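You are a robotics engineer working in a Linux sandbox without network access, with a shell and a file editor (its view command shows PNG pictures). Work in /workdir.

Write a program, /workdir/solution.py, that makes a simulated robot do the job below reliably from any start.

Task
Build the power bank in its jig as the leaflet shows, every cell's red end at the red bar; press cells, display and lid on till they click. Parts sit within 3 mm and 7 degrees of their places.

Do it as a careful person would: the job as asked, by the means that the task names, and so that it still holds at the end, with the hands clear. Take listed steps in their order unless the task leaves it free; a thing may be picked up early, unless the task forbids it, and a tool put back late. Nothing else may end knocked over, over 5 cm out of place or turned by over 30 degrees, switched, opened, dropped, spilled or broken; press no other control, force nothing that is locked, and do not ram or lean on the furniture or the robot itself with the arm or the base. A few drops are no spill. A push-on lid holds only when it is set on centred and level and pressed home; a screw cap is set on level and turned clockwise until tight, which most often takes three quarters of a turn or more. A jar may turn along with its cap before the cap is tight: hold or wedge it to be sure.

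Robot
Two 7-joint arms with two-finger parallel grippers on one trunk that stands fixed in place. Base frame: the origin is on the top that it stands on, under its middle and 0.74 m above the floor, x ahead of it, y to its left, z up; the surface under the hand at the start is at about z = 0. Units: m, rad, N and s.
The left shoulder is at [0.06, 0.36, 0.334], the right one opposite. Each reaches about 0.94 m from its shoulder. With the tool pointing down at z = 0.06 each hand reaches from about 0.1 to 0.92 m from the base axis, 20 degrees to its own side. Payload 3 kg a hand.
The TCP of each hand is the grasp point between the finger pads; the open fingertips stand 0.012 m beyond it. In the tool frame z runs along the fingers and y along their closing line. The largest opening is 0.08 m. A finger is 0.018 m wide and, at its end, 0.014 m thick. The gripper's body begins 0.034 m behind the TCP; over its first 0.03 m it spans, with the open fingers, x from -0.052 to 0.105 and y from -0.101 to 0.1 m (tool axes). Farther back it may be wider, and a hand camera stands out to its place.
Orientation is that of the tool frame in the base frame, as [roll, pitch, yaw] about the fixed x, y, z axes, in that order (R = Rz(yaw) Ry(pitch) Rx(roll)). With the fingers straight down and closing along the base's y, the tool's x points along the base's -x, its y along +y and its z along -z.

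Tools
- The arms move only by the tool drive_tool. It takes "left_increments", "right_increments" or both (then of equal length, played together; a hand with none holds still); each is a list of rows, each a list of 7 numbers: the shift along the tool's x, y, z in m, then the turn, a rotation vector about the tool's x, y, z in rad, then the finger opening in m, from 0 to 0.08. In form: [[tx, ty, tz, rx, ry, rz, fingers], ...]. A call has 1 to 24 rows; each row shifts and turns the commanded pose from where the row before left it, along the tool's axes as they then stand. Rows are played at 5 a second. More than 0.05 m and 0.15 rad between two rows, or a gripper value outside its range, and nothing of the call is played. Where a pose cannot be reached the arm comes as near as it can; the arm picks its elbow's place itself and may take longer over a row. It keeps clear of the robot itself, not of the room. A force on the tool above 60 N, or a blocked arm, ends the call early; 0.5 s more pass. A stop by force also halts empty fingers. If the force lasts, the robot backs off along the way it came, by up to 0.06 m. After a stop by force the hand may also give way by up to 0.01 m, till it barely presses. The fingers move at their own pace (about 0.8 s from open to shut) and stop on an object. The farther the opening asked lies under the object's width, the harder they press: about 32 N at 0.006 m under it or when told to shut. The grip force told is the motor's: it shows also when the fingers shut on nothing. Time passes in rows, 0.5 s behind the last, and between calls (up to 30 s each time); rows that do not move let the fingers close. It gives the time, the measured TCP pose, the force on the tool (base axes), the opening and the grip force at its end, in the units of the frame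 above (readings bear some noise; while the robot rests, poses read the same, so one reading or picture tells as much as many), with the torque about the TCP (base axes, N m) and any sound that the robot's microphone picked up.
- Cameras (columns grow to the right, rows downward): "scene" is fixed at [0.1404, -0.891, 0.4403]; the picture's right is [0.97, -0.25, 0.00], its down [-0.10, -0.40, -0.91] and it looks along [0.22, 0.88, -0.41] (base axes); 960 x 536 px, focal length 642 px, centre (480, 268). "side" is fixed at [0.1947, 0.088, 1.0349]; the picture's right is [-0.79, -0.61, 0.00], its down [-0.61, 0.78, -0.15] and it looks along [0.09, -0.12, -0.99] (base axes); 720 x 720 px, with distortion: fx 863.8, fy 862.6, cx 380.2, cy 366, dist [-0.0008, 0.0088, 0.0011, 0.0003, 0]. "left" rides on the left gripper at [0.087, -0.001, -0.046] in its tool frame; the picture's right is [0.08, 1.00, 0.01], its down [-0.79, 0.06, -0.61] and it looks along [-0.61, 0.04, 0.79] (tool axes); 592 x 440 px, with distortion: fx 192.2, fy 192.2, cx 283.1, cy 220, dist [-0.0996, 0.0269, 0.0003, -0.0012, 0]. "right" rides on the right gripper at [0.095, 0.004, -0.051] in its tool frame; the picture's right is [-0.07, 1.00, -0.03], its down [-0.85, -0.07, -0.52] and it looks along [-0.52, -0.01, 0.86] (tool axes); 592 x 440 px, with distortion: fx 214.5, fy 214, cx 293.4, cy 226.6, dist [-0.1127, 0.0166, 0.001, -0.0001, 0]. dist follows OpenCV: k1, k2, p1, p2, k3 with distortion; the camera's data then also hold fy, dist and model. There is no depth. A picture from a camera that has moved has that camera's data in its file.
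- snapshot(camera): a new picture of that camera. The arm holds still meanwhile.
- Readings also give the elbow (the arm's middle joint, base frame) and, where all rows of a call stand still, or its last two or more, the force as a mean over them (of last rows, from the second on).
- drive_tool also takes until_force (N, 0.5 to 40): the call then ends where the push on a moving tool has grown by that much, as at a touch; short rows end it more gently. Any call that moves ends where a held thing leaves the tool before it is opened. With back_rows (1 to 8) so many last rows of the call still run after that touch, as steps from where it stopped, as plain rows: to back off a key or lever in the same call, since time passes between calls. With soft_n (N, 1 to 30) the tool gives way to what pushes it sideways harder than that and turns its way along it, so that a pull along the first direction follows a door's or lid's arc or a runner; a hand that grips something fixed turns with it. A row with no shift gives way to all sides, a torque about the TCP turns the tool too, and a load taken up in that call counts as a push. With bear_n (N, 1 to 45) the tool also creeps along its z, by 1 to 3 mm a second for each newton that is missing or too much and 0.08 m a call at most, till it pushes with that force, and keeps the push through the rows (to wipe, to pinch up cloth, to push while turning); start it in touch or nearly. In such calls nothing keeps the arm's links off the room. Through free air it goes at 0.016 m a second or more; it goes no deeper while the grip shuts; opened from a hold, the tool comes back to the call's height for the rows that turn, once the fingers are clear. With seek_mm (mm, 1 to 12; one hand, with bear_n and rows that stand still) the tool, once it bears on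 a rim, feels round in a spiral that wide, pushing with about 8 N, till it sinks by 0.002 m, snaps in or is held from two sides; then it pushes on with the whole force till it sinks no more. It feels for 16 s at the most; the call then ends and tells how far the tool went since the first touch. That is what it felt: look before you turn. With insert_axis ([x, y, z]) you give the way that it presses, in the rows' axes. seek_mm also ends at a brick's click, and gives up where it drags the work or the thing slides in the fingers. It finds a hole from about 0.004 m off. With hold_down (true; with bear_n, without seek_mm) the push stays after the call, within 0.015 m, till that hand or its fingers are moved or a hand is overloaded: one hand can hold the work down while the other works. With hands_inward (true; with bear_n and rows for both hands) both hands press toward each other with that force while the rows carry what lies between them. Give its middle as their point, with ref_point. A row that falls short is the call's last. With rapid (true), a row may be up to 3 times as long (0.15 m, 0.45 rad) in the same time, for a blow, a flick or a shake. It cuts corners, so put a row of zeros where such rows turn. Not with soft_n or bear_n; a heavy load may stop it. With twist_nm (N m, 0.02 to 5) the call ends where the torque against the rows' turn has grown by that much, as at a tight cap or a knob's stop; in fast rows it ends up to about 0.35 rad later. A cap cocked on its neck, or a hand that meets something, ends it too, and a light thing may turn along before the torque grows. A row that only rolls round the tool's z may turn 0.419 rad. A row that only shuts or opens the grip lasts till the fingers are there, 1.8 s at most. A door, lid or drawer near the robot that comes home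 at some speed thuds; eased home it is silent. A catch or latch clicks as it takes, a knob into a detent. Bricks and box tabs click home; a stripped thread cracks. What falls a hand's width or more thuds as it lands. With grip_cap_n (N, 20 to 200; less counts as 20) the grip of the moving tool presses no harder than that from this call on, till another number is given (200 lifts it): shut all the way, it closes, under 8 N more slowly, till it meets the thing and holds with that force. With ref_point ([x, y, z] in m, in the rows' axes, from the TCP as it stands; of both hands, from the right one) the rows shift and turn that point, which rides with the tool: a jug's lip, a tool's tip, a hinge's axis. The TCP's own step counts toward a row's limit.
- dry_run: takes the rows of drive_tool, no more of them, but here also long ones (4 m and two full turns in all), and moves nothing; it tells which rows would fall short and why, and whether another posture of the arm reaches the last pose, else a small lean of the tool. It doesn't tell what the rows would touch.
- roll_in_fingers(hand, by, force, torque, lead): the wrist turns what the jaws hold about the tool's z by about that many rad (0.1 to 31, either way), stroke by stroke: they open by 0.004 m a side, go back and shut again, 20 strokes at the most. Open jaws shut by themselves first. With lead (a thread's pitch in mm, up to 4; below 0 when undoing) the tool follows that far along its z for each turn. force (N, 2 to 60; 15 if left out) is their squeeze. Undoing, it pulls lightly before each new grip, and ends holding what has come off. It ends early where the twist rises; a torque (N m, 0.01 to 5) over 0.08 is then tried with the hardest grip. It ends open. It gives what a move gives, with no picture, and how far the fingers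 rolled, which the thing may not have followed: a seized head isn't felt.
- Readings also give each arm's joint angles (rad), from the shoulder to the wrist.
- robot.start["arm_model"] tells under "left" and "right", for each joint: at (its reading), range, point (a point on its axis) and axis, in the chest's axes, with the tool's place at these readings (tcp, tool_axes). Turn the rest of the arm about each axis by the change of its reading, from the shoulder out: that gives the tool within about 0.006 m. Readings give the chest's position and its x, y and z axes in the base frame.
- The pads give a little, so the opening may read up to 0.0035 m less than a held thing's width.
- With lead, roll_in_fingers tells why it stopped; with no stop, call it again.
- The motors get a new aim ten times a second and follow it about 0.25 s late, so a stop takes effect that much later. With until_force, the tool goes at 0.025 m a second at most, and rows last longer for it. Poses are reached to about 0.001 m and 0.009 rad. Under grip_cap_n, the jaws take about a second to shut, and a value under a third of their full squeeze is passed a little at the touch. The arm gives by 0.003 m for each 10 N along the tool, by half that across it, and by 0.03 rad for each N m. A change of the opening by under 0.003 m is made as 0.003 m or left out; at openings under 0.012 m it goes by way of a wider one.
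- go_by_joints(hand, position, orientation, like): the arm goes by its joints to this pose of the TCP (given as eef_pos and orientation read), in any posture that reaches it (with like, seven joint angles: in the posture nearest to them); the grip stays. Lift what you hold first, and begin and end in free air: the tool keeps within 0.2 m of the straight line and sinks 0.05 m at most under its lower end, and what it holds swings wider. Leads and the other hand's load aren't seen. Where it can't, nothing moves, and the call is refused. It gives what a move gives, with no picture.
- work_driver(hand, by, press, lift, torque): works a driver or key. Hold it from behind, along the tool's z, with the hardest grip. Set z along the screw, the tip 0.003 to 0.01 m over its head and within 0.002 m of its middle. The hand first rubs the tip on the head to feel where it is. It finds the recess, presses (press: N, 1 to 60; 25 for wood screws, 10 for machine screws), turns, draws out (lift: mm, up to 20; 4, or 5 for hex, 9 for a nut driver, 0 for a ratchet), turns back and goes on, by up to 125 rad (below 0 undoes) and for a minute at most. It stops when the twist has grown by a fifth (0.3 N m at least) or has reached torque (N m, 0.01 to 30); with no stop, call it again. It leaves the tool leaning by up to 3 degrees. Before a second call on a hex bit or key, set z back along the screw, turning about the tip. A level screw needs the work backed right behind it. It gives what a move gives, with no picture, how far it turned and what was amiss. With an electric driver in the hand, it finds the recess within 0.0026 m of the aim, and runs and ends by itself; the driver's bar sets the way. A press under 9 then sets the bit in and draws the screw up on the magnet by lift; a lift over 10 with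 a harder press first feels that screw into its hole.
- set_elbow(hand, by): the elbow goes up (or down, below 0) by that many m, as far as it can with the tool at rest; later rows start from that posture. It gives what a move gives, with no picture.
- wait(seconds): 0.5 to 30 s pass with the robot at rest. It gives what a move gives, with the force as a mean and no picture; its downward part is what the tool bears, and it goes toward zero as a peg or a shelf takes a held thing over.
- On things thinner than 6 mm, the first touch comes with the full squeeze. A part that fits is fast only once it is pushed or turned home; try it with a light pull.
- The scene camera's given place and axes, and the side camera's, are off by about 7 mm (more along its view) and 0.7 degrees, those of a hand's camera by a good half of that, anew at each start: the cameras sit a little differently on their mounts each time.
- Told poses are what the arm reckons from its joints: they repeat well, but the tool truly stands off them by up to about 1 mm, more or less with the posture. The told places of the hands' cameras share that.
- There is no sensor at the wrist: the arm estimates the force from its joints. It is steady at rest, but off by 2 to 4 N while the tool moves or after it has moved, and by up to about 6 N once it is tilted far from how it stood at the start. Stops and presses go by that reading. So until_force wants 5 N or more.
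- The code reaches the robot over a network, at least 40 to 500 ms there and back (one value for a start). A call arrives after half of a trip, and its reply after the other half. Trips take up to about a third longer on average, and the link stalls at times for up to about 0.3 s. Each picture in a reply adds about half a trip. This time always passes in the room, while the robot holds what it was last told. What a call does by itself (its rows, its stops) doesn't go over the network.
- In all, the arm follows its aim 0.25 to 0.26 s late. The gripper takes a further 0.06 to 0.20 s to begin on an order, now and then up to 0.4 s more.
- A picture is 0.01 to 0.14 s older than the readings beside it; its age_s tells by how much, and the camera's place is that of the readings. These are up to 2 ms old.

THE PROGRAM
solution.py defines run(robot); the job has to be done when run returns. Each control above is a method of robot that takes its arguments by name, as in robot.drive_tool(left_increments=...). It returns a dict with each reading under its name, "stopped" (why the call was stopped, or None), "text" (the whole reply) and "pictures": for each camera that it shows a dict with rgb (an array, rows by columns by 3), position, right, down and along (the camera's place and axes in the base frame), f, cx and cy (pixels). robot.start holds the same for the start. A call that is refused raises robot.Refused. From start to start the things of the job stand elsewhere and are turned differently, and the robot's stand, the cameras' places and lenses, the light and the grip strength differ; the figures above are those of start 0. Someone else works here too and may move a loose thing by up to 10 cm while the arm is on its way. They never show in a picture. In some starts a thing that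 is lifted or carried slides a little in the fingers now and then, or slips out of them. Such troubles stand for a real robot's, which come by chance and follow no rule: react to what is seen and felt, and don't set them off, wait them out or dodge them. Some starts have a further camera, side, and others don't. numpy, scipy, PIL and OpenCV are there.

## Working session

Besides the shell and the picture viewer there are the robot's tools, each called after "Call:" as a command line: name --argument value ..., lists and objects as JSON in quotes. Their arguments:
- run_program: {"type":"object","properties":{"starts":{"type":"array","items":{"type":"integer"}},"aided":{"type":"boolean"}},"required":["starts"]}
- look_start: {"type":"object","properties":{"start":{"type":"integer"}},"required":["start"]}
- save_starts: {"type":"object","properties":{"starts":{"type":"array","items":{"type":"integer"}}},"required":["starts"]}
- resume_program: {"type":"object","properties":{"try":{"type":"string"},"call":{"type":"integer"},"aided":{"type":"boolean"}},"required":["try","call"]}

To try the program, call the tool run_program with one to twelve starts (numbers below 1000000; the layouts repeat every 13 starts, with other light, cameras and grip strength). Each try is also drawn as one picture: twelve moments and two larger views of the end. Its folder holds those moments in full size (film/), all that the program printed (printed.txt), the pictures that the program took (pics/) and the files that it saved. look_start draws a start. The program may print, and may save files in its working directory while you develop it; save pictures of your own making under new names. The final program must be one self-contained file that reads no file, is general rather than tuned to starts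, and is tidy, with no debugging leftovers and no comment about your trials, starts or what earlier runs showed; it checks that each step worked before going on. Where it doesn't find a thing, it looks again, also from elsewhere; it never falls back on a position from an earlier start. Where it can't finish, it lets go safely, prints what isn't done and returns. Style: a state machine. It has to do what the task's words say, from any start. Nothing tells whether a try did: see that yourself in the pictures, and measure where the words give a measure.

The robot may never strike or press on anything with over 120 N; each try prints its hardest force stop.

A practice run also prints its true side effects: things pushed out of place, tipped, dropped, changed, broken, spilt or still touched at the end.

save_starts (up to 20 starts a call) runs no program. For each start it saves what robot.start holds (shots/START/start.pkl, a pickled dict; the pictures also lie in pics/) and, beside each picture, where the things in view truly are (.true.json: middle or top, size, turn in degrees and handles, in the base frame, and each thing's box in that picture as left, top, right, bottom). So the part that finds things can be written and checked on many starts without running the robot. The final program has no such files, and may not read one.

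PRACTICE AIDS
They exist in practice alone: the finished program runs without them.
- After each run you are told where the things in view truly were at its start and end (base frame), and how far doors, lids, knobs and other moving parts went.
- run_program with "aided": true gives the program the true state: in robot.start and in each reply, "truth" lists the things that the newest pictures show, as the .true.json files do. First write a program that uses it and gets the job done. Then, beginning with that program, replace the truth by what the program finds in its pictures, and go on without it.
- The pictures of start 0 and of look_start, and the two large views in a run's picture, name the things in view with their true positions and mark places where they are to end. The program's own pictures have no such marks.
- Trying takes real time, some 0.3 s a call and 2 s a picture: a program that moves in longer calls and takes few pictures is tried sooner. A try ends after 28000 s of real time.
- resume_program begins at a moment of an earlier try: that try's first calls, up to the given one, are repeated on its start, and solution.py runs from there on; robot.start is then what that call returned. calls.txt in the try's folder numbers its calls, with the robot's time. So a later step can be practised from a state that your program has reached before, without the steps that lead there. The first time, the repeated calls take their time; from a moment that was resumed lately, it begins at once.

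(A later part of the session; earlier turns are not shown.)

```bash
cd /workdir && wc src/*.py && cat mk.sh
```

```text
   72   239  1713 src/a_head.py
  333  2142 15112 src/b_shapes.py
  385  2453 19966 src/c_vision.py
  195  1270 10212 src/d_find.py
  150   766  7049 src/e_arm.py
  233  1761 13288 src/f_bench.py
  457  2459 22539 src/g_job.py
 1825 11090 89879 total
#!/bin/bash
# ./mk.sh [until] [resume state file]   -> dev solution;   ./mk.sh final -> clean solution
cd /workdir
if [ "$1" = final ]; then cat src/*.py > solution.py; else cat src/*.py dev/hook.py > solution.py; echo "UNTIL=${1:-99}; RESUME='$2'" >> solution.py; [ -n "$3" ] && cat $3 >> solution.py; fi
python -c "exec(open('solution.py').read())" && wc -l solution.py
```

```bash
cd /workdir && cat src/e_arm.py src/f_bench.py
```

```text
# ------------------------------------------------------------------------------------------ the arms

DOWN = pose(turn=np.pi * Y)     # fingers down, camera toward the robot
TIP = 12.0                      # from the TCP to the fingertips
WIDEST = 80.0
WRIST_MIDDLE, WRIST_RANGE = 0.785, 2.86
PLAIN_POSTURE = [0, 0, 0, 2.4, 0, 0.8, 0]
TOUCH = 6.0                     # N


def tool_pose(at, yaw=0.0, pitch=0.0):
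    return pose(at, yaw * Z) @ DOWN @ pose(turn=pitch * Y)


def backed(tool, by):
    return tool @ pose(-by * Z)


class Setback(Exception):
    """Something didn't go as planned; the step is taken up again from a fresh look."""


class Arm:
    def __init__(self, robot, name):
        start = robot.start
        chest = pose(1000 * np.array(start["chest position"]))
        chest[:3, :3] = np.array(start["chest axes"]).T
        self.robot, self.name, self.rig = robot, name, Rig(start["arm_model"][name], chest)
        self.clicked = False
        self.read(start)
        self.aim, self.opening = self.told, min(self.gap, WIDEST)
        self.shoulder = self.rig.joint_lines(self.joints)[1][1]
        self.side = np.sign(self.shoulder[1])
        self.looks = 0
        self.view(start["pictures"][name])

    def read(self, reply):
        def reading(key):
            return np.array(reply[f"{self.name}_{key}"], float)

        self.told = pose(1000 * reading("eef_pos"), Rotation.from_euler("xyz", reading("orientation")).as_rotvec())
        self.joints, self.force, self.gap = reading("joint angles"), reading("wrist_force"), 1000 * reading("finger_gap")
        self.stopped, self.text = reply.get("stopped"), reply.get("text", "")
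        self.clicked |= any(sound in str(reply.get("heard")) for sound in ("snap", "click"))

    @property
    def pose(self):
        return self.rig.true_pose(self.told, self.joints)

    @property
    def twisted(self):
        return np.abs(self.joints[[0, 2]]).max() > 1.6

    def untwist(self):
        """Brings the elbow back to the top, with the tool where it is."""
        self.read(self.robot.go_by_joints(hand=self.name, position=(self.told[:3, 3] / 1000).tolist(), like=PLAIN_POSTURE,
                                          orientation=Rotation.from_matrix(self.told[:3, :3]).as_euler("xyz").tolist()))
        self.aim = self.told

    def view(self, picture):
        """The camera's place is told more finely than the tool's, so the offset between the two is averaged."""
        view = View(picture, self.rig, self.joints, self.gap)
        self.looks += 1
        self.rig.camera = nudged(self.rig.camera, difference(inverse(self.told) @ view.told, self.rig.camera) / self.looks)
        return view

    def look(self):
        return self.view(self.robot.snapshot(camera=self.name)["pictures"][self.name])

    def eye_at(self, place, yaw, pitch, distance=0):
        """The tool pose from which the camera faces a place at this distance."""
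        camera = tool_pose((0, 0, 0), yaw, pitch) @ self.rig.camera
        return tool_pose(place - carry(camera, distance * Z), yaw, pitch)

    def easy_yaw(self, at):
        """The yaw at which the wrist is in the middle of its range."""
        return heading(at - self.shoulder) - self.side * WRIST_MIDDLE

    def coordinates(self, tool):
        """A tool pose as place, lean and the yaw to which the wrist has to be wound."""
        lean = turn_between(-Z, tool[:3, 2])
        easy = self.easy_yaw(tool[:3, 3])
        return np.r_[tool[:3, 3], lean, easy + wrapped(heading(-(pose(turn=-lean) @ tool)[:3, 0]) - easy)]

    def strain(self, tool):
        """How awkward a pose is for the arm; over 1 it is out of the question."""
        wound = abs(self.coordinates(tool)[6] - self.easy_yaw(tool[:3, 3])) / (WRIST_RANGE - 0.25)
        stretch = abs(np.linalg.norm((backed(tool, 210)[:3, 3] - self.shoulder)[:2]) - 490) / 310
        return max(wound, stretch, (50 - self.side * tool[1, 3]) / 320) ** 3

    def between(self, start, stops, stride, turn=0.14):
        """Poses that lead from start through the stops, at most stride and turn apart."""
        poses = []
        for a, b in itertools.pairwise(map(self.coordinates, [start, *stops])):
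            way = b - a
            count = max(np.linalg.norm(way[:3]) / stride, (np.linalg.norm(way[3:6]) + abs(way[6])) / turn, 1)
            for at in np.linspace(a, b, int(np.ceil(count)) + 1)[1:]:
                poses.append(pose(at[:3], at[3:6]) @ tool_pose((0, 0, 0), at[6]))
        return poses

    def rows(self, poses):
        """The rows that lead through the poses, rounded as the robot rounds them, and where they end."""
        rows, aim = [], self.aim
        for target in poses:
            row = np.r_[difference(inverse(aim) @ target, np.eye(4)), self.opening]
            rows.append((row / (1000, 1000, 1000, 1, 1, 1, 1000)).round(4).tolist())
            aim = aim @ pose(1000 * np.array(rows[-1][:3]), rows[-1][3:6])
        return {f"{self.name}_increments": rows}, aim

    def reaches(self, *stops):
        poses = self.between(self.aim, stops, 900, 2.0)
        return not any("fall short" in key for key in self.robot.dry_run(**self.rows(poses[:24])[0]))

    def feel(self, *stops, stride=45, opening=None, rest=0, **options):
        """Drives through the stops and rests for so many rows. Returns why it was stopped, if it was."""
        if opening is not None:
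            self.opening = float(np.clip(opening, 0, WIDEST))
        poses = self.between(self.aim, stops, stride)
        poses += [stops[-1] if stops else self.aim] * rest
        for first in range(0, len(poses), 24):
            rows, self.aim = self.rows(poses[first:first + 24])
            self.read(self.robot.drive_tool(**rows, **options))
            if "on the row's line" in self.text:
                way = unit(poses[-1][:3, 3] - poses[0][:3, 3])
                self.aim = pose(way * dot(way, difference(self.pose, self.aim)[:3])) @ self.aim
            elif self.stopped or "bear_n" in options:
                self.aim = self.pose
            if self.stopped:
                break
        return self.stopped

    def drive(self, *stops, **options):
        if self.feel(*stops, **options):
            raise Setback(f"the {self.name} arm was stopped: {self.stopped}")

    def home_in(self, target, points, tolerance, tries=4):
        """Comes down on a pose till these points of the tool are within tolerance of their places, seen from above.

        The arm leaves out tiny steps, so each try starts with a hop.
        """
        for attempt in range(tries):
            self.drive(nudged(target, np.array([0, 0, 5, 0, 0, 0.025])), raised(target, 2.5), target, rest=1)
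            off = np.linalg.norm((carry(self.pose, points) - carry(target, points))[:, :2], axis=1).max()
            self.aim = nudged(self.aim, difference(self.pose, target) * (1 if off > 0.8 else 0.5))
            if off < tolerance:
                return
        if off > 2:
            raise Setback(f"the {self.name} arm doesn't get to its place")


# ----------------------------------------------------------------------------------------- the bench

KIT = {"lid": 1, "shell": 1, "board": 1, "strap": 1, "cell": 6, "red bar": 1, "black bar": 1, "port plate": 1,
       "display": 1, "reflector": 1, "button": 1}
AMPLE = 15.0    # clearance beyond which more doesn't matter


def skin(boxes, spacing):
    """Points on the faces of boxes."""
    points = []
    for low, high in boxes:
        lines = [np.linspace(a, b, int(np.ceil((b - a) / spacing)) + 1) for a, b in zip(low, high)]
        grid = np.stack(np.meshgrid(*lines), -1).reshape(-1, 3)
        points.append(grid[((grid == low) | (grid == high)).any(1)])
    return np.concatenate(points)


FINGER_SKIN = skin(finger_boxes(2), 4)
HAND_SKIN = skin([((-26, -103, -65), (26, 103, -33)), ((-34, -105, -140), (34, 105, -65)),
                  ((-52, -28, -80), (0, 28, -34)), ((0, -12, -95), (80, 12, -50)), ((66, -23, -75), (114, 23, -31)),
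                  ((-48, -48, -170), (48, 48, -105)), ((-65, -65, -300), (65, 65, -170))], 14)


def hand_points(gap):
    return np.r_[FINGER_SKIN + np.outer(np.sign(FINGER_SKIN[:, 1]), Y) * (gap / 2 - 1), HAND_SKIN]


class Bench:
    """What is known of the bench: fixtures to keep off, the jig, loose parts and those that are built in."""

    def __init__(self, arms):
        self.level, self.scale, self.jig = -4.0, 1.0, None
        self.fixtures = [Thing("trunk", np.eye(4), 1)] + [Thing("foot", pose(arm.shoulder * (1, 1, 0)), 1) for arm in arms]
        self.loose, self.built = [], []
        self.plan = None    # the last plan of the whole bench
        self.doubted = []   # things that a close look didn't bear out

    @property
    def parts(self):
        return ([self.jig] if self.jig else []) + self.built + self.loose

    def clearance(self, points, without=None):
        least = min(AMPLE, points[:, 2].min() - self.level)
        low, high = points.min(0) - AMPLE, points.max(0) + AMPLE
        for thing in self.fixtures + self.parts:
            corners = thing.corners()
            if thing is not without and (corners.max(0) > low).all() and (corners.min(0) < high).all():
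                near = ((points > corners.min(0) - AMPLE) & (points < corners.max(0) + AMPLE)).all(1)
                least = thing.distances(points[near]).min(initial=least)
        return least

    def find_fixtures(self, plan):
        """The leaflet stands at the back, and the bench ends square to it."""
        pattern, yaws = PATTERNS["leaflet"]
        for at, yaw, _ in plan.matches(pattern, 1, yaws, 0.45):
            if at[0] > 330 and abs(at[1]) < 330:
                leaflet = Thing("leaflet", pose((*at[:2], self.level + 2), yaw * Z) @ pose(turn=LEAFLET[2] * X), 1)
                fit(leaflet, plan.views, stiffness((10, 10, 3), (1e-4, 1e-4, 0.03)), reaches=(10, 6, 3))
                row = leaflet.pose @ pose(turn=-LEAFLET[2] * X)
                along = carry(inverse(row), plan.places[plan.maps[TOP] > 0.5])[:, 0]
                counts, ends = np.histogram(along, np.arange(300, 900, 5))
                end = ends[np.argmax(counts <= 0.15 * counts.max())]
                self.fixtures[3:] = [leaflet, Thing("neighbours", row @ pose(end * X), 1)]
                return
        raise Setback("the leaflet isn't in sight")

    def blank_known(self, plan):
        leaflet, neighbours = self.fixtures[3:]
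        plan.erase(leaflet.place([(side * x, y, 0) for side in (1, -1) for x, y in ((216, -12), (260, 700))]))
        plan.erase(neighbours.place([(x, y, 0) for x in (-8, 900) for y in (-900, 900)]))
        plan.erase(neighbours.place([(x, y, 0) for x in (-WORK_PLACE, -2000) for y in (-900, 900)]), (WHITE, BLACK, BLUE))
        for post in self.fixtures[:3]:
            plan.erase(post.place(np.c_[circle(80), np.zeros(12)]))
        for side in itertools.product((1, -1), repeat=2) if self.jig else ():
            corner = [(x * side[0], y * side[1], 0) for x, y in ((96, 44), (96, 55), (114, 55), (114, 36), (100, 36))]
            plan.erase(self.jig.place(corner), (WHITE,))
        for thing in self.built + self.loose:
            plan.erase(thing.corners(1))

    def find_jig(self, plan):
        self.blank_known(plan)
        for jig, share in sightings("jig", plan, (0.93, 0.97, 1.01, 1.05, 1.09), self.level, tries=2)[:1]:
            if share > 0.4:
                self.jig = jig
                self.measure()

    def measure(self):
        self.scale = self.jig.scale
        self.level = self.jig.pose[2, 3] - self.scale * JIG_PLATE[2]

    def missing(self, kind):
        return KIT[kind] - sum(thing.kind == kind for thing in self.parts)

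    def credible(self, thing):
        strikes = sum(old.kind == thing.kind and np.linalg.norm(old.middle - thing.middle) < 12 for old in self.doubted)
        own = thing.kind == "cell" or self.fixtures[-1].local(thing.middle)[0] > -WORK_PLACE
        apart = all(other.distances(thing.middle[None])[0] > 0.5 for other in self.parts)
        return own and apart and strikes < 2 and thing.corners()[:, 2].min() > self.level - 4

    def find_parts(self, plan):
        """Adds those of the missing parts that the plan's pictures show."""
        for kind in filter(self.missing, KIT):
            self.blank_known(plan)
            level = self.level + (7 if kind in ("board", "strap") else 4)
            for thing, share in sightings(kind, plan, (self.scale,), level, self.parts, self.missing(kind) + 5):
                thing.pose = levelled(thing)
                if self.missing(kind) and share > SURE and self.credible(thing):
                    self.loose.append(thing)

    def in_the_way(self, part):
        """The loose things that lie where a part is to come down."""
        points = part.place(skin([(part.shape.low - 3, part.shape.high + (3, 3, 15))], 3))
        points = np.r_[points, part.place(np.c_[(spots := area(*part.shape.high[:2])), np.full(len(spots), 4)])]
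        return [thing for thing in self.loose if thing.distances(points).min() < 0]

    def free_places(self, part, suits=bool):
        """Poses, well apart, in which a part can be laid on the bare top and then suits, the handiest first."""
        bare = self.plan.maps[TOP] > 0.5
        footprint = area(*np.maximum(part.scale * part.shape.high[:2] + 8, 28))
        handy, given = np.array([330, np.clip(part.middle[1], -250, 250), 0]), [part.middle]
        for spot in sorted(self.plan.places[::10, ::10][bare[::10, ::10]], key=lambda spot: np.linalg.norm((spot - handy) * (2, 1, 0))):
            for turn in (0, 0.7, -0.7, 1.4, -1.4) if np.linalg.norm(given - spot, axis=1).min() > 60 else ():
                at = pose((*spot[:2], self.level - part.scale * part.shape.low[2]), (heading(part.pose[:3, 0]) + turn) * Z)
                under = carry(at, np.c_[footprint, np.zeros(len(footprint))])
                if bare[self.plan.index(under[:, :2])].all() and self.clearance(under + 9 * Z, part) > 8 and suits(part.at(at)):
                    given.append(spot)
                    yield at
                    break


# --------------------------------------------------------------------------------- grips and seats

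# Where the fingertips end, the line they close along, the part's width there, the room left on each side,
# and how much the grip is frowned on.
Grip = namedtuple("Grip", "at across width room cost", defaults=[0])
BAR_GRIPS = [Grip((x, 0, BAR[2] - 4.8), Y, 2 * BAR[1], 6, abs(x) / 40) for x in (0, 20, -20, 36, -36, 54, -54)]
GRIPS = {
    "shell": [Grip((bay_x(3), 0, 6.5), X, PITCH + 2 * RIB[0], 1.8)],
    "red bar": BAR_GRIPS,
    "black bar": BAR_GRIPS,
    "board": [Grip((13, np.mean(SOCKET[2:4]), 5.0), Y, SOCKET[3] - SOCKET[2] + 2 * SOCKET[4], 3)],
    "port plate": [Grip((0, 0, PLATE[2] - 4.8), X, 2 * PLATE[0], 6)],
    "cell": [Grip((0, 0, z), Y, 2 * CELL[1], 4, z / 6) for z in (1.5, 4)]
            + [Grip((0, y, -3), X, 2 * CELL[0], 3, 1.2 + abs(y) / 40) for y in (0, 14, -14)],
    "strap": [Grip((x, 0, z), Y, 2 * STRAP[1], 3, abs(x) / 40 + z + 0.8) for x in (0, 20, -20) for z in (-0.8, 0.9)],
    "button": [Grip((0, 0, BUTTON[1] - depth), Y, 2 * BUTTON[0], 3, 5.8 - depth) for depth in (5.8, 4.2)],
    "reflector": [Grip((0, 0, REFLECTOR[1] - 4), Y, 2 * REFLECTOR[0], 3)],
    "display": [Grip((0, 0, DISPLAY[2] - 3), Y, 2 * DISPLAY[1], 3), Grip((0, 0, DISPLAY[2] - 4), X, 2 * DISPLAY[0], 3, 0.5)],
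    "lid": [Grip((0, 0, HANDLE[3] - 4), Y, 2 * HANDLE[2], 6)],
}
# About the tool's x and y.
LEANS = [(0, 0), (0, 0.2), (0, 0.35), (0, 0.5), (0.12, 0), (0, 0.62), (0, 0.75), (0.2, 0), (0.28, 0), (0.35, 0),
         (0.42, 0), (0, 0.88), (0, 0.92)]
STABLE = ("lid", "shell", "cell", "display", "reflector", "button")     # these may be laid on the bare top

# Turns that leave a part as it was.
SPINS = [pose(turn=turn * Z) for turn in turns(360, 15)]
SAME = {"cell": [pose(turn=turn * Y) for turn in (0, 0.3, -0.3, 0.6, -0.6, 0.9, -0.9)], "button": SPINS,
        "reflector": SPINS, "strap": SPINS[::12], "display": SPINS[::12]}

# A part, the part it sits in and where, how far above its seat it can first touch, and how far above it may end.
Step = namedtuple("Step", "kind base at entry slack")
STEPS = [Step("shell", "jig", (0, 0, 0), 7, 2.5),
         Step("red bar", "shell", (BAYS_X, 34.1, SHELL[4]), 11, 2.2),
         Step("black bar", "shell", (BAYS_X, -34.1, SHELL[4]), 11, 2.2),
         Step("board", "shell", (66.5, 0, LEDGE[4]), 6, 2.3),
         Step("port plate", "shell", (90.2, 0, SHELL[4]), 11, 2.2),
         *[Step("cell", "shell", (bay_x(bay), 0, SHELL[4] + CELL[0]), 17, 2.0) for bay in range(6)],
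         Step("strap", "shell", (BAYS_X, 0, SHELL[4] + 2 * CELL[0]), 3, 1.5),
         Step("display", "board", (*DISPLAY_AT, BOARD[2]), 3, 1.5),
         Step("reflector", "board", (*LAMP_AT, BOARD[2]), 3, 1.7),
         Step("button", "board", (*SWITCH_AT, SWITCH[1]), 6, 2.2),
         Step("lid", "shell", (0, 0, SHELL[2]), 15, 2.8)]
# Where the parts that click home are pressed, and with what gap between the fingers.
PRESSES = {"cell": [((0, 0, CELL[0]), 22)], "display": [((0, 0, DISPLAY[2]), 0)],
           "lid": [((0, 0, HANDLE[4]), 0), ((-68, 0, LID[2]), 40), ((68, 0, LID[2]), 52)]}
LET_GO = 2.0    # how far each finger opens to leave a part

# A way to move a part: the tool's poses at both ends, the part's pose in the tool's axes,
# and how far above its seat the fingers have to let go.
Move = namedtuple("Move", "cost arm grip pick place hold drop")


def tool_in(grip, scale, flip, roll, pitch):
    """The tool's pose in the axes of the gripped part. The more it leans, the nearer to their corner the pads grip."""
    pivot = pose(scale * np.array(grip.at) + 3 * Z)
    pivot[:3, :3] = np.c_[np.cross(Z, flip * grip.across), flip * grip.across, -Z]
    return pivot @ pose(turn=(roll, pitch, 0)) @ pose((6 * pitch, 0, 3 - TIP))


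def opening_for(grip, scale):
    return min(scale * grip.width + 2 * grip.room, WIDEST)


def moves(bench, arms, part, seat, steepest=0.8):
    """Ways to take a part to a seat with the hand clear of everything else, the more upright ones first."""
    def at_pick(tool, grip):
        points = hand_points(opening_for(grip, part.scale))
        room = min(bench.clearance(carry(backed(tool, back), points), part) for back in (0, 12))
        return (np.inf if room < 0.8 else 0.3 * max(0, 1 - room / 4)), 0

    def at_seat(tool, grip):
        points = carry(tool, hand_points(part.scale * grip.width + LET_GO))
        drop, most = 0, 11 if part.kind == "cell" else 2
        while drop < most and (room := bench.clearance(points + drop * Z, part)) < 0.1:
            drop += max(0.1 - room, 0.2)
        return (np.inf if drop >= most else 0.1 * drop), drop

    def options(at, tool, grip, judge):
        found = {arm: [] for arm in arms}
        for same in SAME.get(part.kind, SPINS[:1]):
            placed = at @ same @ tool
            strains = {arm: arm.strain(placed) for arm in arms}
            cost, drop = judge(placed, grip) if min(strains.values()) < 1 else (np.inf, 0)
            for arm in arms:
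                if strains[arm] < 1 and cost < np.inf:
                    found[arm].append((cost + strains[arm] + 2 * angle_between(placed[:3, 2], -Z), placed, drop))
        return {arm: sorted(entries, key=lambda entry: entry[0]) for arm, entries in found.items()}

    for rank, (roll, pitch) in enumerate(itertools.takewhile(lambda lean: lean[1] <= steepest, LEANS)):
        found = []
        for grip, flip, sign in itertools.product(GRIPS[part.kind], (1, -1), (1, -1) if roll or pitch else (1,)):
            picks = options(part.pose, tool_in(grip, part.scale, flip, sign * roll, sign * pitch), grip, at_pick)
            if any(picks.values()):
                square = tool_in(grip, part.scale, flip, 0, sign * pitch)
                places = options(seat, square, grip, at_seat)
                for arm in arms:
                    cost = rank + grip.cost + max(0, -arm.side * part.middle[1]) / 150
                    found += [Move(cost + first + second, arm, grip, pick, place, inverse(square), drop)
                              for first, pick, _ in picks[arm][:6] for second, place, drop in places[arm][:1]]
        yield from sorted(found, key=lambda move: move.cost)[:10]
```

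```bash
cd /workdir && cat src/g_job.py
```

```text
# ------------------------------------------------------------------------------------------- the job

# Places of the camera for the left hand (x, y, yaw, pitch); those of the right hand mirror them.
OVERVIEW = [(370, 370, 0, 0.45), (370, 210, 0, 0.45), (370, 50, 0, 0.45), (220, 20, -0.9, 0.45),
            (200, 130, -0.6, 0.55), (300, 250, 0, 0.58), (300, 380, 0, 0.58)]
ORBIT = [(0.5, 0), (0.5, 0.5), (-0.5, 0.5), (-0.5, 0), (-1.5, 0), (-1.5, 0.5), (-2.5, 0.3), (-2.5, 0)]
CLOSE_UP = [(0, -50), (0, 50), (1, 40), (1, -30), (2, -50), (2, 50)]    # quarter turns, place along the jig
OVERVIEW_HEIGHT = 260
NEAR = np.array([0.1, 0.1, 0.1, 3])     # poses whose columns differ by less count as one
# Where a part is tried in its seat, one place after another.
PECKS = [(0, 0), (0, -0.7), (0, 0.7), (0.7, 0), (-0.7, 0), (0.7, -0.7), (-0.7, 0.7), (0.7, 0.7), (-0.7, -0.7),
         (0, -1.6), (0, 1.6), (1.6, 0), (-1.6, 0)]
FIRMEST = 47    # N
PATIENCE = 22   # fresh starts and setbacks that one step may take


def squared(hold, grip, scale):
    """A part's pose in tool axes once the pads have turned it square and pushed it to the middle."""
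    across = hold[:3, :3] @ grip.across
    pivot = carry(hold, scale * np.array(grip.at) + 3 * Z)
    return pose(pivot * (1, 0, 1), turn_between(across, np.sign(across[1]) * Y)) @ pose(-pivot) @ hold


def nearest_same(kind, target, to):
    """Of the poses that leave a part as it is at the target, the one that is turned least from another."""
    if kind in ("cell", "button", "reflector"):
        axis = 1 if kind == "cell" else 2
        return nudged(to, np.r_[target[:3, 3] - to[:3, 3], turn_between(to[:3, axis], target[:3, axis])])
    return min((target @ same for same in SAME.get(kind, SPINS[:1])), key=lambda T: np.linalg.norm(difference(T, to)[3:]))


class Job:
    """The state machine: each state is a method that returns the next one."""

    def __init__(self, robot):
        self.robot = robot
        self.arms = [Arm(robot, name) for name in ("right", "left")]
        self.bench = Bench(self.arms)
        self.steps = list(STEPS)
        self.part = self.move = self.hold = self.aside = self.last_seen = None
        self.effort = self.pecks = self.presses = 0
        self.felt_home = False
        self.tried, self.looked_under = [], []

    def run(self):
        state = self.start
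        while state:
            try:
                state = state()
            except (Setback, self.robot.Refused) as trouble:
                print(f"Setback: {trouble}")
                self.effort += 1
                last = state in (self.give_up, self.finish)
                state = None if last else self.recover if self.effort < PATIENCE else self.give_up

    # Getting about

    def way(self, arm, goal, then=()):
        """Stops that take the hand and what it holds to a pose, clear of everything; None if there are none."""
        points = hand_points(arm.opening)
        held = self.part if self.hold is not None and arm is self.arm else None
        if held:
            points = np.r_[points, carry(self.hold, skin(held.scale * held.shape.solids, 8))]
        for height, detour in itertools.product((70, 140, 230, 330), (False, True)):
            up, over = (raised(end, max(0, self.bench.level + height - end[2, 3])) for end in (arm.aim, goal))
            halfway = (arm.coordinates(up) + arm.coordinates(over)) / 2
            stops = [up, *[tool_pose((330, 0.6 * halfway[1], halfway[2]), halfway[6])] * detour, over]
            needed = min(8, self.bench.clearance(carry(up, points), held) - 1)
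            if all(self.bench.clearance(carry(T, points), held) > needed for T in arm.between(up, stops[1:], 30, 0.25)):
                if arm.reaches(*stops, goal, *then):
                    return [*stops, goal]
                if detour:
                    return None
        return None

    def go(self, goal, arm=None, **options):
        arm = arm or self.arm
        stops = self.way(arm, goal)
        if not stops:
            raise Setback(f"the {arm.name} hand has no clear way")
        slow = raised(goal, np.clip(self.bench.level + 65 - goal[2, 3], 0, 30))
        arm.drive(*stops[:-1], slow, *arm.between(slow, [goal], 8), stride=45 if self.hold is None else 30, **options)
        if np.linalg.norm(difference(arm.pose, goal) * (1, 1, 1, 100, 100, 100)) > 5 and "out of reach" not in arm.text:
            arm.aim = arm.pose
            arm.drive(goal, **options)

    def park(self, arm):
        place = tool_pose((370, 460 * arm.side, 380), -arm.side * np.pi / 2)
        if np.linalg.norm(difference(arm.aim, place)) > 5:
            self.go(place, arm)

    def use(self, arm):
        self.park(self.arms[arm is self.arms[0]])
        self.arm = arm
        if arm.twisted:
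            self.go(tool_pose((400, 280 * arm.side, 330)))
            arm.untwist()

    def look_from(self, eye, yaw, pitch=0.4):
        """A picture from a place, or from as near to it as the hand gets."""
        arm = self.arm
        inward = unit((300 * X - eye) * (1, 1, 0))
        for higher, aside, turn in itertools.product((0, 50, 120), (0, 40, 80, 140), (0, 0.8, -0.8, 1.6, -1.6)):
            tool = arm.eye_at(eye + higher * Z + aside * inward, yaw + turn, pitch)
            if arm.strain(tool) < 1 and self.bench.clearance(carry(tool, hand_points(WIDEST))) > 8:
                if stops := self.way(arm, tool):
                    arm.drive(*stops, rest=1)
                    return arm.look()
        raise Setback("no place to look from")

    def look_round(self, place, yaw):
        """Pictures of a place from both sides."""
        side = carry(pose(turn=yaw * Z), 70 * Y)
        eyes = [np.r_[place[:2], self.bench.level + 145] + way * side for way in (1, -1)]
        return [self.look_from(eye, yaw) for eye in sorted(eyes, key=lambda eye: np.linalg.norm(eye - self.arm.aim[:3, 3]))]

    # What the states share

    @property
    def step(self):
        return self.steps[0]

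    @property
    def base(self):
        return next(thing for thing in self.bench.parts if thing.kind == self.step.base)

    @property
    def seat(self):
        if self.aside is not None:
            return self.aside
        return self.base.pose @ pose(self.bench.scale * np.array(self.step.at))

    @property
    def seated_tool(self):
        """The tool's pose when the part that it holds is in its seat."""
        return nearest_same(self.part.kind, self.seat, self.move.place @ self.hold) @ inverse(self.hold)

    @property
    def yaw(self):
        return self.arm.coordinates(self.arm.aim)[6]

    def overview(self, arm):
        """Pictures of the arm's half of the bench, from other places at each new attempt."""
        self.use(arm)
        shift = np.r_[circle(30)[5 * self.effort % 12], -40] if self.bench.jig else 0
        return [self.look_from(np.array([x, y * arm.side, OVERVIEW_HEIGHT]) + shift, yaw * arm.side, pitch)
                for x, y, yaw, pitch in OVERVIEW]

    def refit_assembly(self, views):
        """The shell has some play in the jig and takes the other parts along; the board has some of its own."""
        for thing in self.bench.built:
            if thing.kind in ("shell", "board"):
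                before = thing.pose
                fit(thing, views, stiffness((0.3, 0.3, 0.01), (1e-4, 1e-4, 0.005)), others=self.bench.parts, reaches=(2, 1.5, 1.5))
                for other in self.bench.built[1:] if thing.kind == "shell" else ():
                    other.pose = thing.pose @ inverse(before) @ other.pose

    def sight(self, part, views, span):
        """Fits a resting part to fresh pictures. Tells whether they, and the newest above all, bear it out."""
        others = self.bench.parts
        slide(part, views, lattice((span, 5), (span, 5), (span / 2, 1), (0, 0), (0, 0), (span / 80, 1)), others)
        fit(part, views, stiffness((3, 3, 3), (0.1, 0.1, 0.1)), others=others, reaches=(3, 2, 1.5))
        part.pose = levelled(part)
        fit(part, views, stiffness((3, 3, 3), (1e-4, 1e-4, 0.1)), others=others, reaches=(1.5, 1.5))
        return min(agreement(part, some, others)[0] for some in (views, views[-1:])) > 0.4

    def off_seat(self, part):
        """How far a part's corners are from their places, sideways and upward."""
        off = part.corners() - part.at(nearest_same(part.kind, self.seat, part.pose)).corners()
        return np.linalg.norm(off[:, :2], axis=1).max(), off[:, 2].max()

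    def in_seat(self, part):
        sideways, upward = self.off_seat(part)
        return sideways < 2.5 and upward < (9 if part.kind == "cell" else 3.5 if part.kind in PRESSES else 2.2)

    def moves(self, part):
        return moves(self.bench, self.arms, part, self.seat, 0.8 if self.aside is None else 1)

    def choose_move(self):
        """Picks the best way to take the part to its seat that hasn't just gone wrong. Tells whether there is one."""
        for move in self.moves(self.part):
            if not any(move.arm is old.arm and np.allclose(move.pick / NEAR, old.pick / NEAR, atol=1) for old in self.tried):
                self.use(move.arm)
                onward = move.pick, raised(move.pick, 55), raised(move.place, 40), move.place
                if self.way(move.arm, backed(move.pick, 15), then=onward):
                    self.move = move
                    self.tried.append(move)
                    return True
        return False

    def measure_hold(self):
        """Looks at the part in the fingers. A slide along them or a turn on the pads counts only where it is plain."""
        if not self.holding():
            raise Setback(f"the {self.part.kind} isn't in the fingers")
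        view = self.arm.look()
        steady, slid = (self.part.at(view.tool @ self.hold) for _ in range(2))
        fit(steady, [view], stiffness((1, 0.3, 0.01), (1e-4, 1e-4, 0.01), view.tool[:3, :3]), reaches=(2, 1.5, 1.5))
        fit(slid, [view], stiffness((2, 0.3, 2), (1e-4, 0.06, 0.01), view.tool[:3, :3]), reaches=(7, 4, 2, 1.5))
        plain = agreement(slid, [view])[0] > agreement(steady, [view])[0] + 0.15
        self.part.pose = (slid if plain else steady).pose
        self.hold = inverse(view.tool) @ self.part.pose

    def holding(self):
        return self.hold is not None and max(0.3, self.width - 4) < self.arm.gap < self.width + 2.5

    @property
    def width(self):
        return self.part.scale * self.move.grip.width

    def let_go(self):
        arm = self.arm
        self.part.pose, self.hold = arm.pose @ self.hold, None
        arm.drive(opening=max(self.width, arm.gap) + 2 * LET_GO, rest=2)
        arm.drive(raised(arm.aim, 6), raised(arm.aim, 22), stride=6)

    def lose(self):
        """Strikes off the part in hand, which isn't where it should be."""
        self.bench.loose.remove(self.part)
        self.last_seen, self.tried = self.part.middle, []
        return Setback(f"the {self.part.kind} isn't where it was")

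    # The states

    def start(self):
        for arm in self.arms:
            x, y, z = arm.aim[:3, 3]
            arm.drive(raised(arm.aim, max(0, 330 - z)), tool_pose((410, y, 340)), opening=WIDEST)
        return self.survey

    def survey(self):
        bench, views, rigs = self.bench, [], [arm.rig for arm in self.arms]
        for arm in self.arms:
            views += self.overview(arm)
            for yaw, pitch in ORBIT:
                arm.drive(arm.eye_at(310 * X, yaw * arm.side, pitch, 240), rest=1)
                views.append(arm.look())
            balance_colours(arm.rig, views)
        calibrate_by_landmarks(views, rigs)
        bench.plan = Plan(views, bench.level + 10)
        bench.find_fixtures(bench.plan)
        bench.loose = []
        bench.find_jig(bench.plan)
        if not bench.jig:
            raise Setback("the jig isn't in sight")
        calibrate_by_edges([bench.jig], views, rigs)
        bench.measure()
        bench.find_parts(bench.plan)
        for arm in self.arms[::-1]:
            self.use(arm)
            for quarters, along in CLOSE_UP:
                tool = tool_pose(bench.jig.place((along, 0, 62)), heading(bench.jig.pose[:3, 1]) - arm.side * quarters * np.pi / 2)
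                views.append(self.look_from(carry(tool, arm.rig.camera[:3, 3]), arm.coordinates(tool)[6], 0))
        calibrate_by_edges([thing for thing in bench.parts if thing.kind in ("jig", "shell", "lid", "board")], views, rigs)
        bench.measure()
        for thing in bench.parts:
            thing.pose = levelled(thing)
        return self.next_step

    def next_step(self):
        bench, self.aside, self.felt_home = self.bench, None, False
        self.effort += 1
        if not self.steps or self.effort > PATIENCE:
            return self.give_up if self.steps else self.finish
        wanted = [thing for thing in bench.loose if thing.kind == self.step.kind]
        if not wanted or self.last_seen is not None:
            return self.search
        for self.part in filter(self.in_seat, wanted):
            if self.presses < 2:
                return self.check
        for self.part in bench.in_the_way(wanted[0].at(self.seat)):
            if self.part not in wanted:
                return self.make_room
            wanted = [self.part]
        for self.part in sorted(wanted, key=lambda thing: next((move.cost for move in self.moves(thing)), 99)):
            if self.choose_move():
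                return self.approach
        return self.make_room

    def make_room(self):
        """Lays a part that is in the way or hard to grip on a free place; failing that, a thing that crowds it."""
        wanted, seat = self.part, self.seat

        def suits(thing):
            return thing.kind != self.step.kind or any(moves(self.bench, self.arms, thing, seat, 0.4))

        gaps = {thing: thing.distances(wanted.corners()).min() for thing in self.bench.loose if thing.kind in STABLE}
        for self.part in sorted(gaps, key=lambda thing: (thing is not wanted, gaps[thing])):
            for self.aside in itertools.islice(self.bench.free_places(self.part, suits), 5 * int(gaps[self.part] < 35)):
                if self.choose_move():
                    return self.approach
        self.tried, self.presses = [], 0
        raise Setback(f"no hand gets at the {wanted.kind}")

    def search(self):
        """Looks for a missing part: where it was last seen, then all over the bench, then under what may cover it."""
        bench, place, self.last_seen = self.bench, self.last_seen, None
        if place is not None:
            self.use(max(self.arms, key=lambda arm: arm.side * place[1] + 100 * (arm is self.arm)))
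            eyes = np.c_[place[:2] + circle(75)[::3], np.full(4, bench.level + 200)]
            bench.find_parts(Plan([self.look_from(eye, self.arm.easy_yaw(place)) for eye in eyes], bench.level + 10))
            return self.next_step
        bench.plan = Plan([view for arm in self.arms for view in self.overview(arm)], bench.level + 10)
        bench.loose = [thing for thing in bench.loose if agreement(thing, bench.plan.views, bench.parts)[0] > 0.25]
        bench.find_parts(bench.plan)
        if any(thing.kind == self.step.kind for thing in bench.loose):
            return self.next_step
        for self.part in bench.loose:
            if self.part.kind == "lid" and self.part not in self.looked_under:
                self.looked_under.append(self.part)
                self.last_seen = self.part.middle
                return self.make_room
        raise Setback(f"no {self.step.kind} is in sight")

    def approach(self):
        arm, part, planned = self.arm, self.part, self.part.pose

        def confirmed_pick(span):
            expected = part.at(part.pose)
            if not self.sight(part, views, span):
                self.bench.doubted.append(expected)
                raise self.lose()
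            return nearest_same(part.kind, part.pose, planned) @ inverse(planned) @ self.move.pick

        views = self.look_round(part.middle, arm.coordinates(self.move.pick)[6])
        back = part.scale * (part.shape.high[2] - self.move.grip.at[2]) + 4
        self.go(backed(confirmed_pick(4), back + 3), opening=opening_for(self.move.grip, part.scale), rest=2)
        views.append(arm.look())
        self.move = self.move._replace(pick=confirmed_pick(1))
        arm.home_in(backed(self.move.pick, back), [TIP * Z], 0.8)
        return self.grasp

    def grasp(self):
        arm, part, move = self.arm, self.part, self.move
        arm.feel(move.pick, stride=3, until_force=TOUCH + 2)
        if np.linalg.norm(difference(arm.pose, move.pick)[:3]) > 2:
            raise Setback(f"the fingers met something beside the {part.kind}")
        arm.drive(opening=0, rest=2)
        tool = arm.look().tool
        self.hold = squared(nearest_same(part.kind, inverse(tool) @ part.pose, move.hold), move.grip, part.scale)
        if not self.holding():
            raise Setback(f"the fingers didn't close on the {part.kind}")
        arm.drive(raised(arm.aim, 16), stride=4)
        arm.clicked, self.pecks, self.presses = False, 0, 0
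        return self.bring

    def bring(self):
        self.go(raised(self.seated_tool, self.step.entry + 15 if self.aside is None else 12), rest=1)
        self.measure_hold()
        return self.insert if self.aside is None else self.lay_aside

    def lay_aside(self):
        self.arm.drive(raised(self.seated_tool, 6), stride=5)
        self.arm.feel(raised(self.seated_tool, -2), stride=1, until_force=TOUCH)
        self.let_go()
        return self.next_step

    def insert(self):
        """Lowers the part till it touches. If that is too soon, it is lifted and tried a little to one side."""
        arm, part, step = self.arm, self.part, self.step
        tool = pose(self.seat[:3, :2] @ PECKS[self.pecks % len(PECKS)]) @ raised(self.seated_tool, self.move.drop)
        over = raised(tool, max(step.entry * part.scale - self.move.drop, 0) + 1.5)
        arm.home_in(over, part.at(self.hold).corners(), 0.4)
        for force in (TOUCH, 2 * TOUCH):
            arm.feel(raised(arm.aim, tool[2, 3] - force / TOUCH - arm.aim[2, 3]), stride=1.5, rest=1, until_force=force)
            left = arm.pose[2, 3] - tool[2, 3]
            if left < step.slack:
                self.let_go()
                part.pose, self.felt_home = nearest_same(part.kind, self.seat, part.pose), part.kind not in PRESSES
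                return self.check if self.felt_home else self.press
            if left > 0.4 * (over[2, 3] - tool[2, 3]):
                break
        arm.drive(raised(arm.aim, over[2, 3] - arm.aim[2, 3]), stride=3)
        self.pecks += 1
        if self.pecks % 5 == 0:
            raise Setback(f"the {part.kind} doesn't go in")
        return self.bring

    def press(self):
        arm, part = self.arm, self.part
        self.presses += 1
        for at, gap in PRESSES[part.kind]:
            tool = min((tool_pose(carry(self.seat, part.scale * np.array(at)) + TIP * Z, heading(way * self.seat[:3, 0]))
                        for way in (1, -1)), key=lambda tool: abs(arm.coordinates(tool)[6] - self.yaw) + 9 * (arm.strain(tool) > 1))
            arm.drive(opening=gap, rest=1)
            self.go(raised(tool, 14))
            arm.feel(raised(tool, -4), stride=2, until_force=TOUCH)
            rests_well = self.in_seat(part.at(raised(self.seat, arm.pose[2, 3] - tool[2, 3] - 1)))
            for _ in range(16 * rests_well):
                clicked = arm.clicked
                arm.drive(raised(arm.aim, -2.5), stride=1.3)
                if clicked and arm.force[2] > 10 or arm.force[2] > FIRMEST:
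                    break
            left = arm.pose[2, 3] - tool[2, 3]
            arm.drive(raised(tool, 9), raised(tool, 25), stride=7)
            if left < (1.3 if arm.clicked else 0.5 if self.presses > 1 else -np.inf):
                self.felt_home = left > -2.5
                return self.check
        raise Setback(f"the {part.kind} doesn't click home")

    def check(self):
        """Sees whether the part sits in its place. One that was felt to go home needs less proof."""
        part, bench = self.part, self.bench
        views = self.look_round((self.seat[:3, 3] + bench.jig.middle) / 2, self.yaw)
        self.refit_assembly(views)
        part.pose = seat = nearest_same(part.kind, self.seat, part.pose)
        fit(part, views, stiffness((0.5, 0.5, 0.3), (0.01, 0.01, 0.01)), others=bench.parts, reaches=(2, 1.5, 1.5))
        if agreement(part, views, bench.parts)[0] < (0.15 if self.felt_home else 0.55):
            part.pose = raised(seat, 3)
            if not self.sight(part, views, 6):
                raise self.lose()
        if not self.in_seat(part):
            raise Setback(f"the {part.kind} sits askew")
        if part.kind in PRESSES and not self.felt_home:
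            return self.press if self.presses < 2 else self.next_step
        has_play = part.kind in ("shell", "board")
        part.pose = pose((*part.pose[:2, 3], seat[2, 3]), heading(part.pose[:3, 0]) * Z) if has_play else seat
        bench.loose.remove(part)
        bench.built.append(part)
        self.steps.pop(0)
        self.effort, self.presses, self.tried = 0, 0, []
        return self.next_step

    def recover(self):
        """Gets clear after a setback and finds the state to go on from."""
        arm = self.arm
        if self.hold is not None and not self.holding():
            self.let_go()
            if self.aside is None and self.off_seat(self.part)[0] < 8:
                return self.check
            self.lose()
        arm.drive(raised(arm.aim, 20), stride=5)
        if self.hold is None:
            return self.next_step if self.bench.loose or self.bench.built else self.survey
        if self.aside is None:
            self.refit_assembly(self.look_round(self.bench.jig.middle, self.yaw))
        return self.bring

    def give_up(self):
        print("Not done:", ", ".join(step.kind for step in self.steps))
        if self.holding():
            for self.aside in itertools.islice(self.bench.free_places(self.part), 8):
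                if self.way(self.arm, raised(self.seated_tool, 12)):
                    self.go(raised(self.seated_tool, 12))
                    break
            self.arm.feel(raised(self.arm.aim, self.bench.level + TIP - self.arm.aim[2, 3]), stride=1.5, until_force=TOUCH)
            self.let_go()
        return self.finish

    def finish(self):
        self.park(self.arm)


def run(robot):
    Job(robot).run()
```

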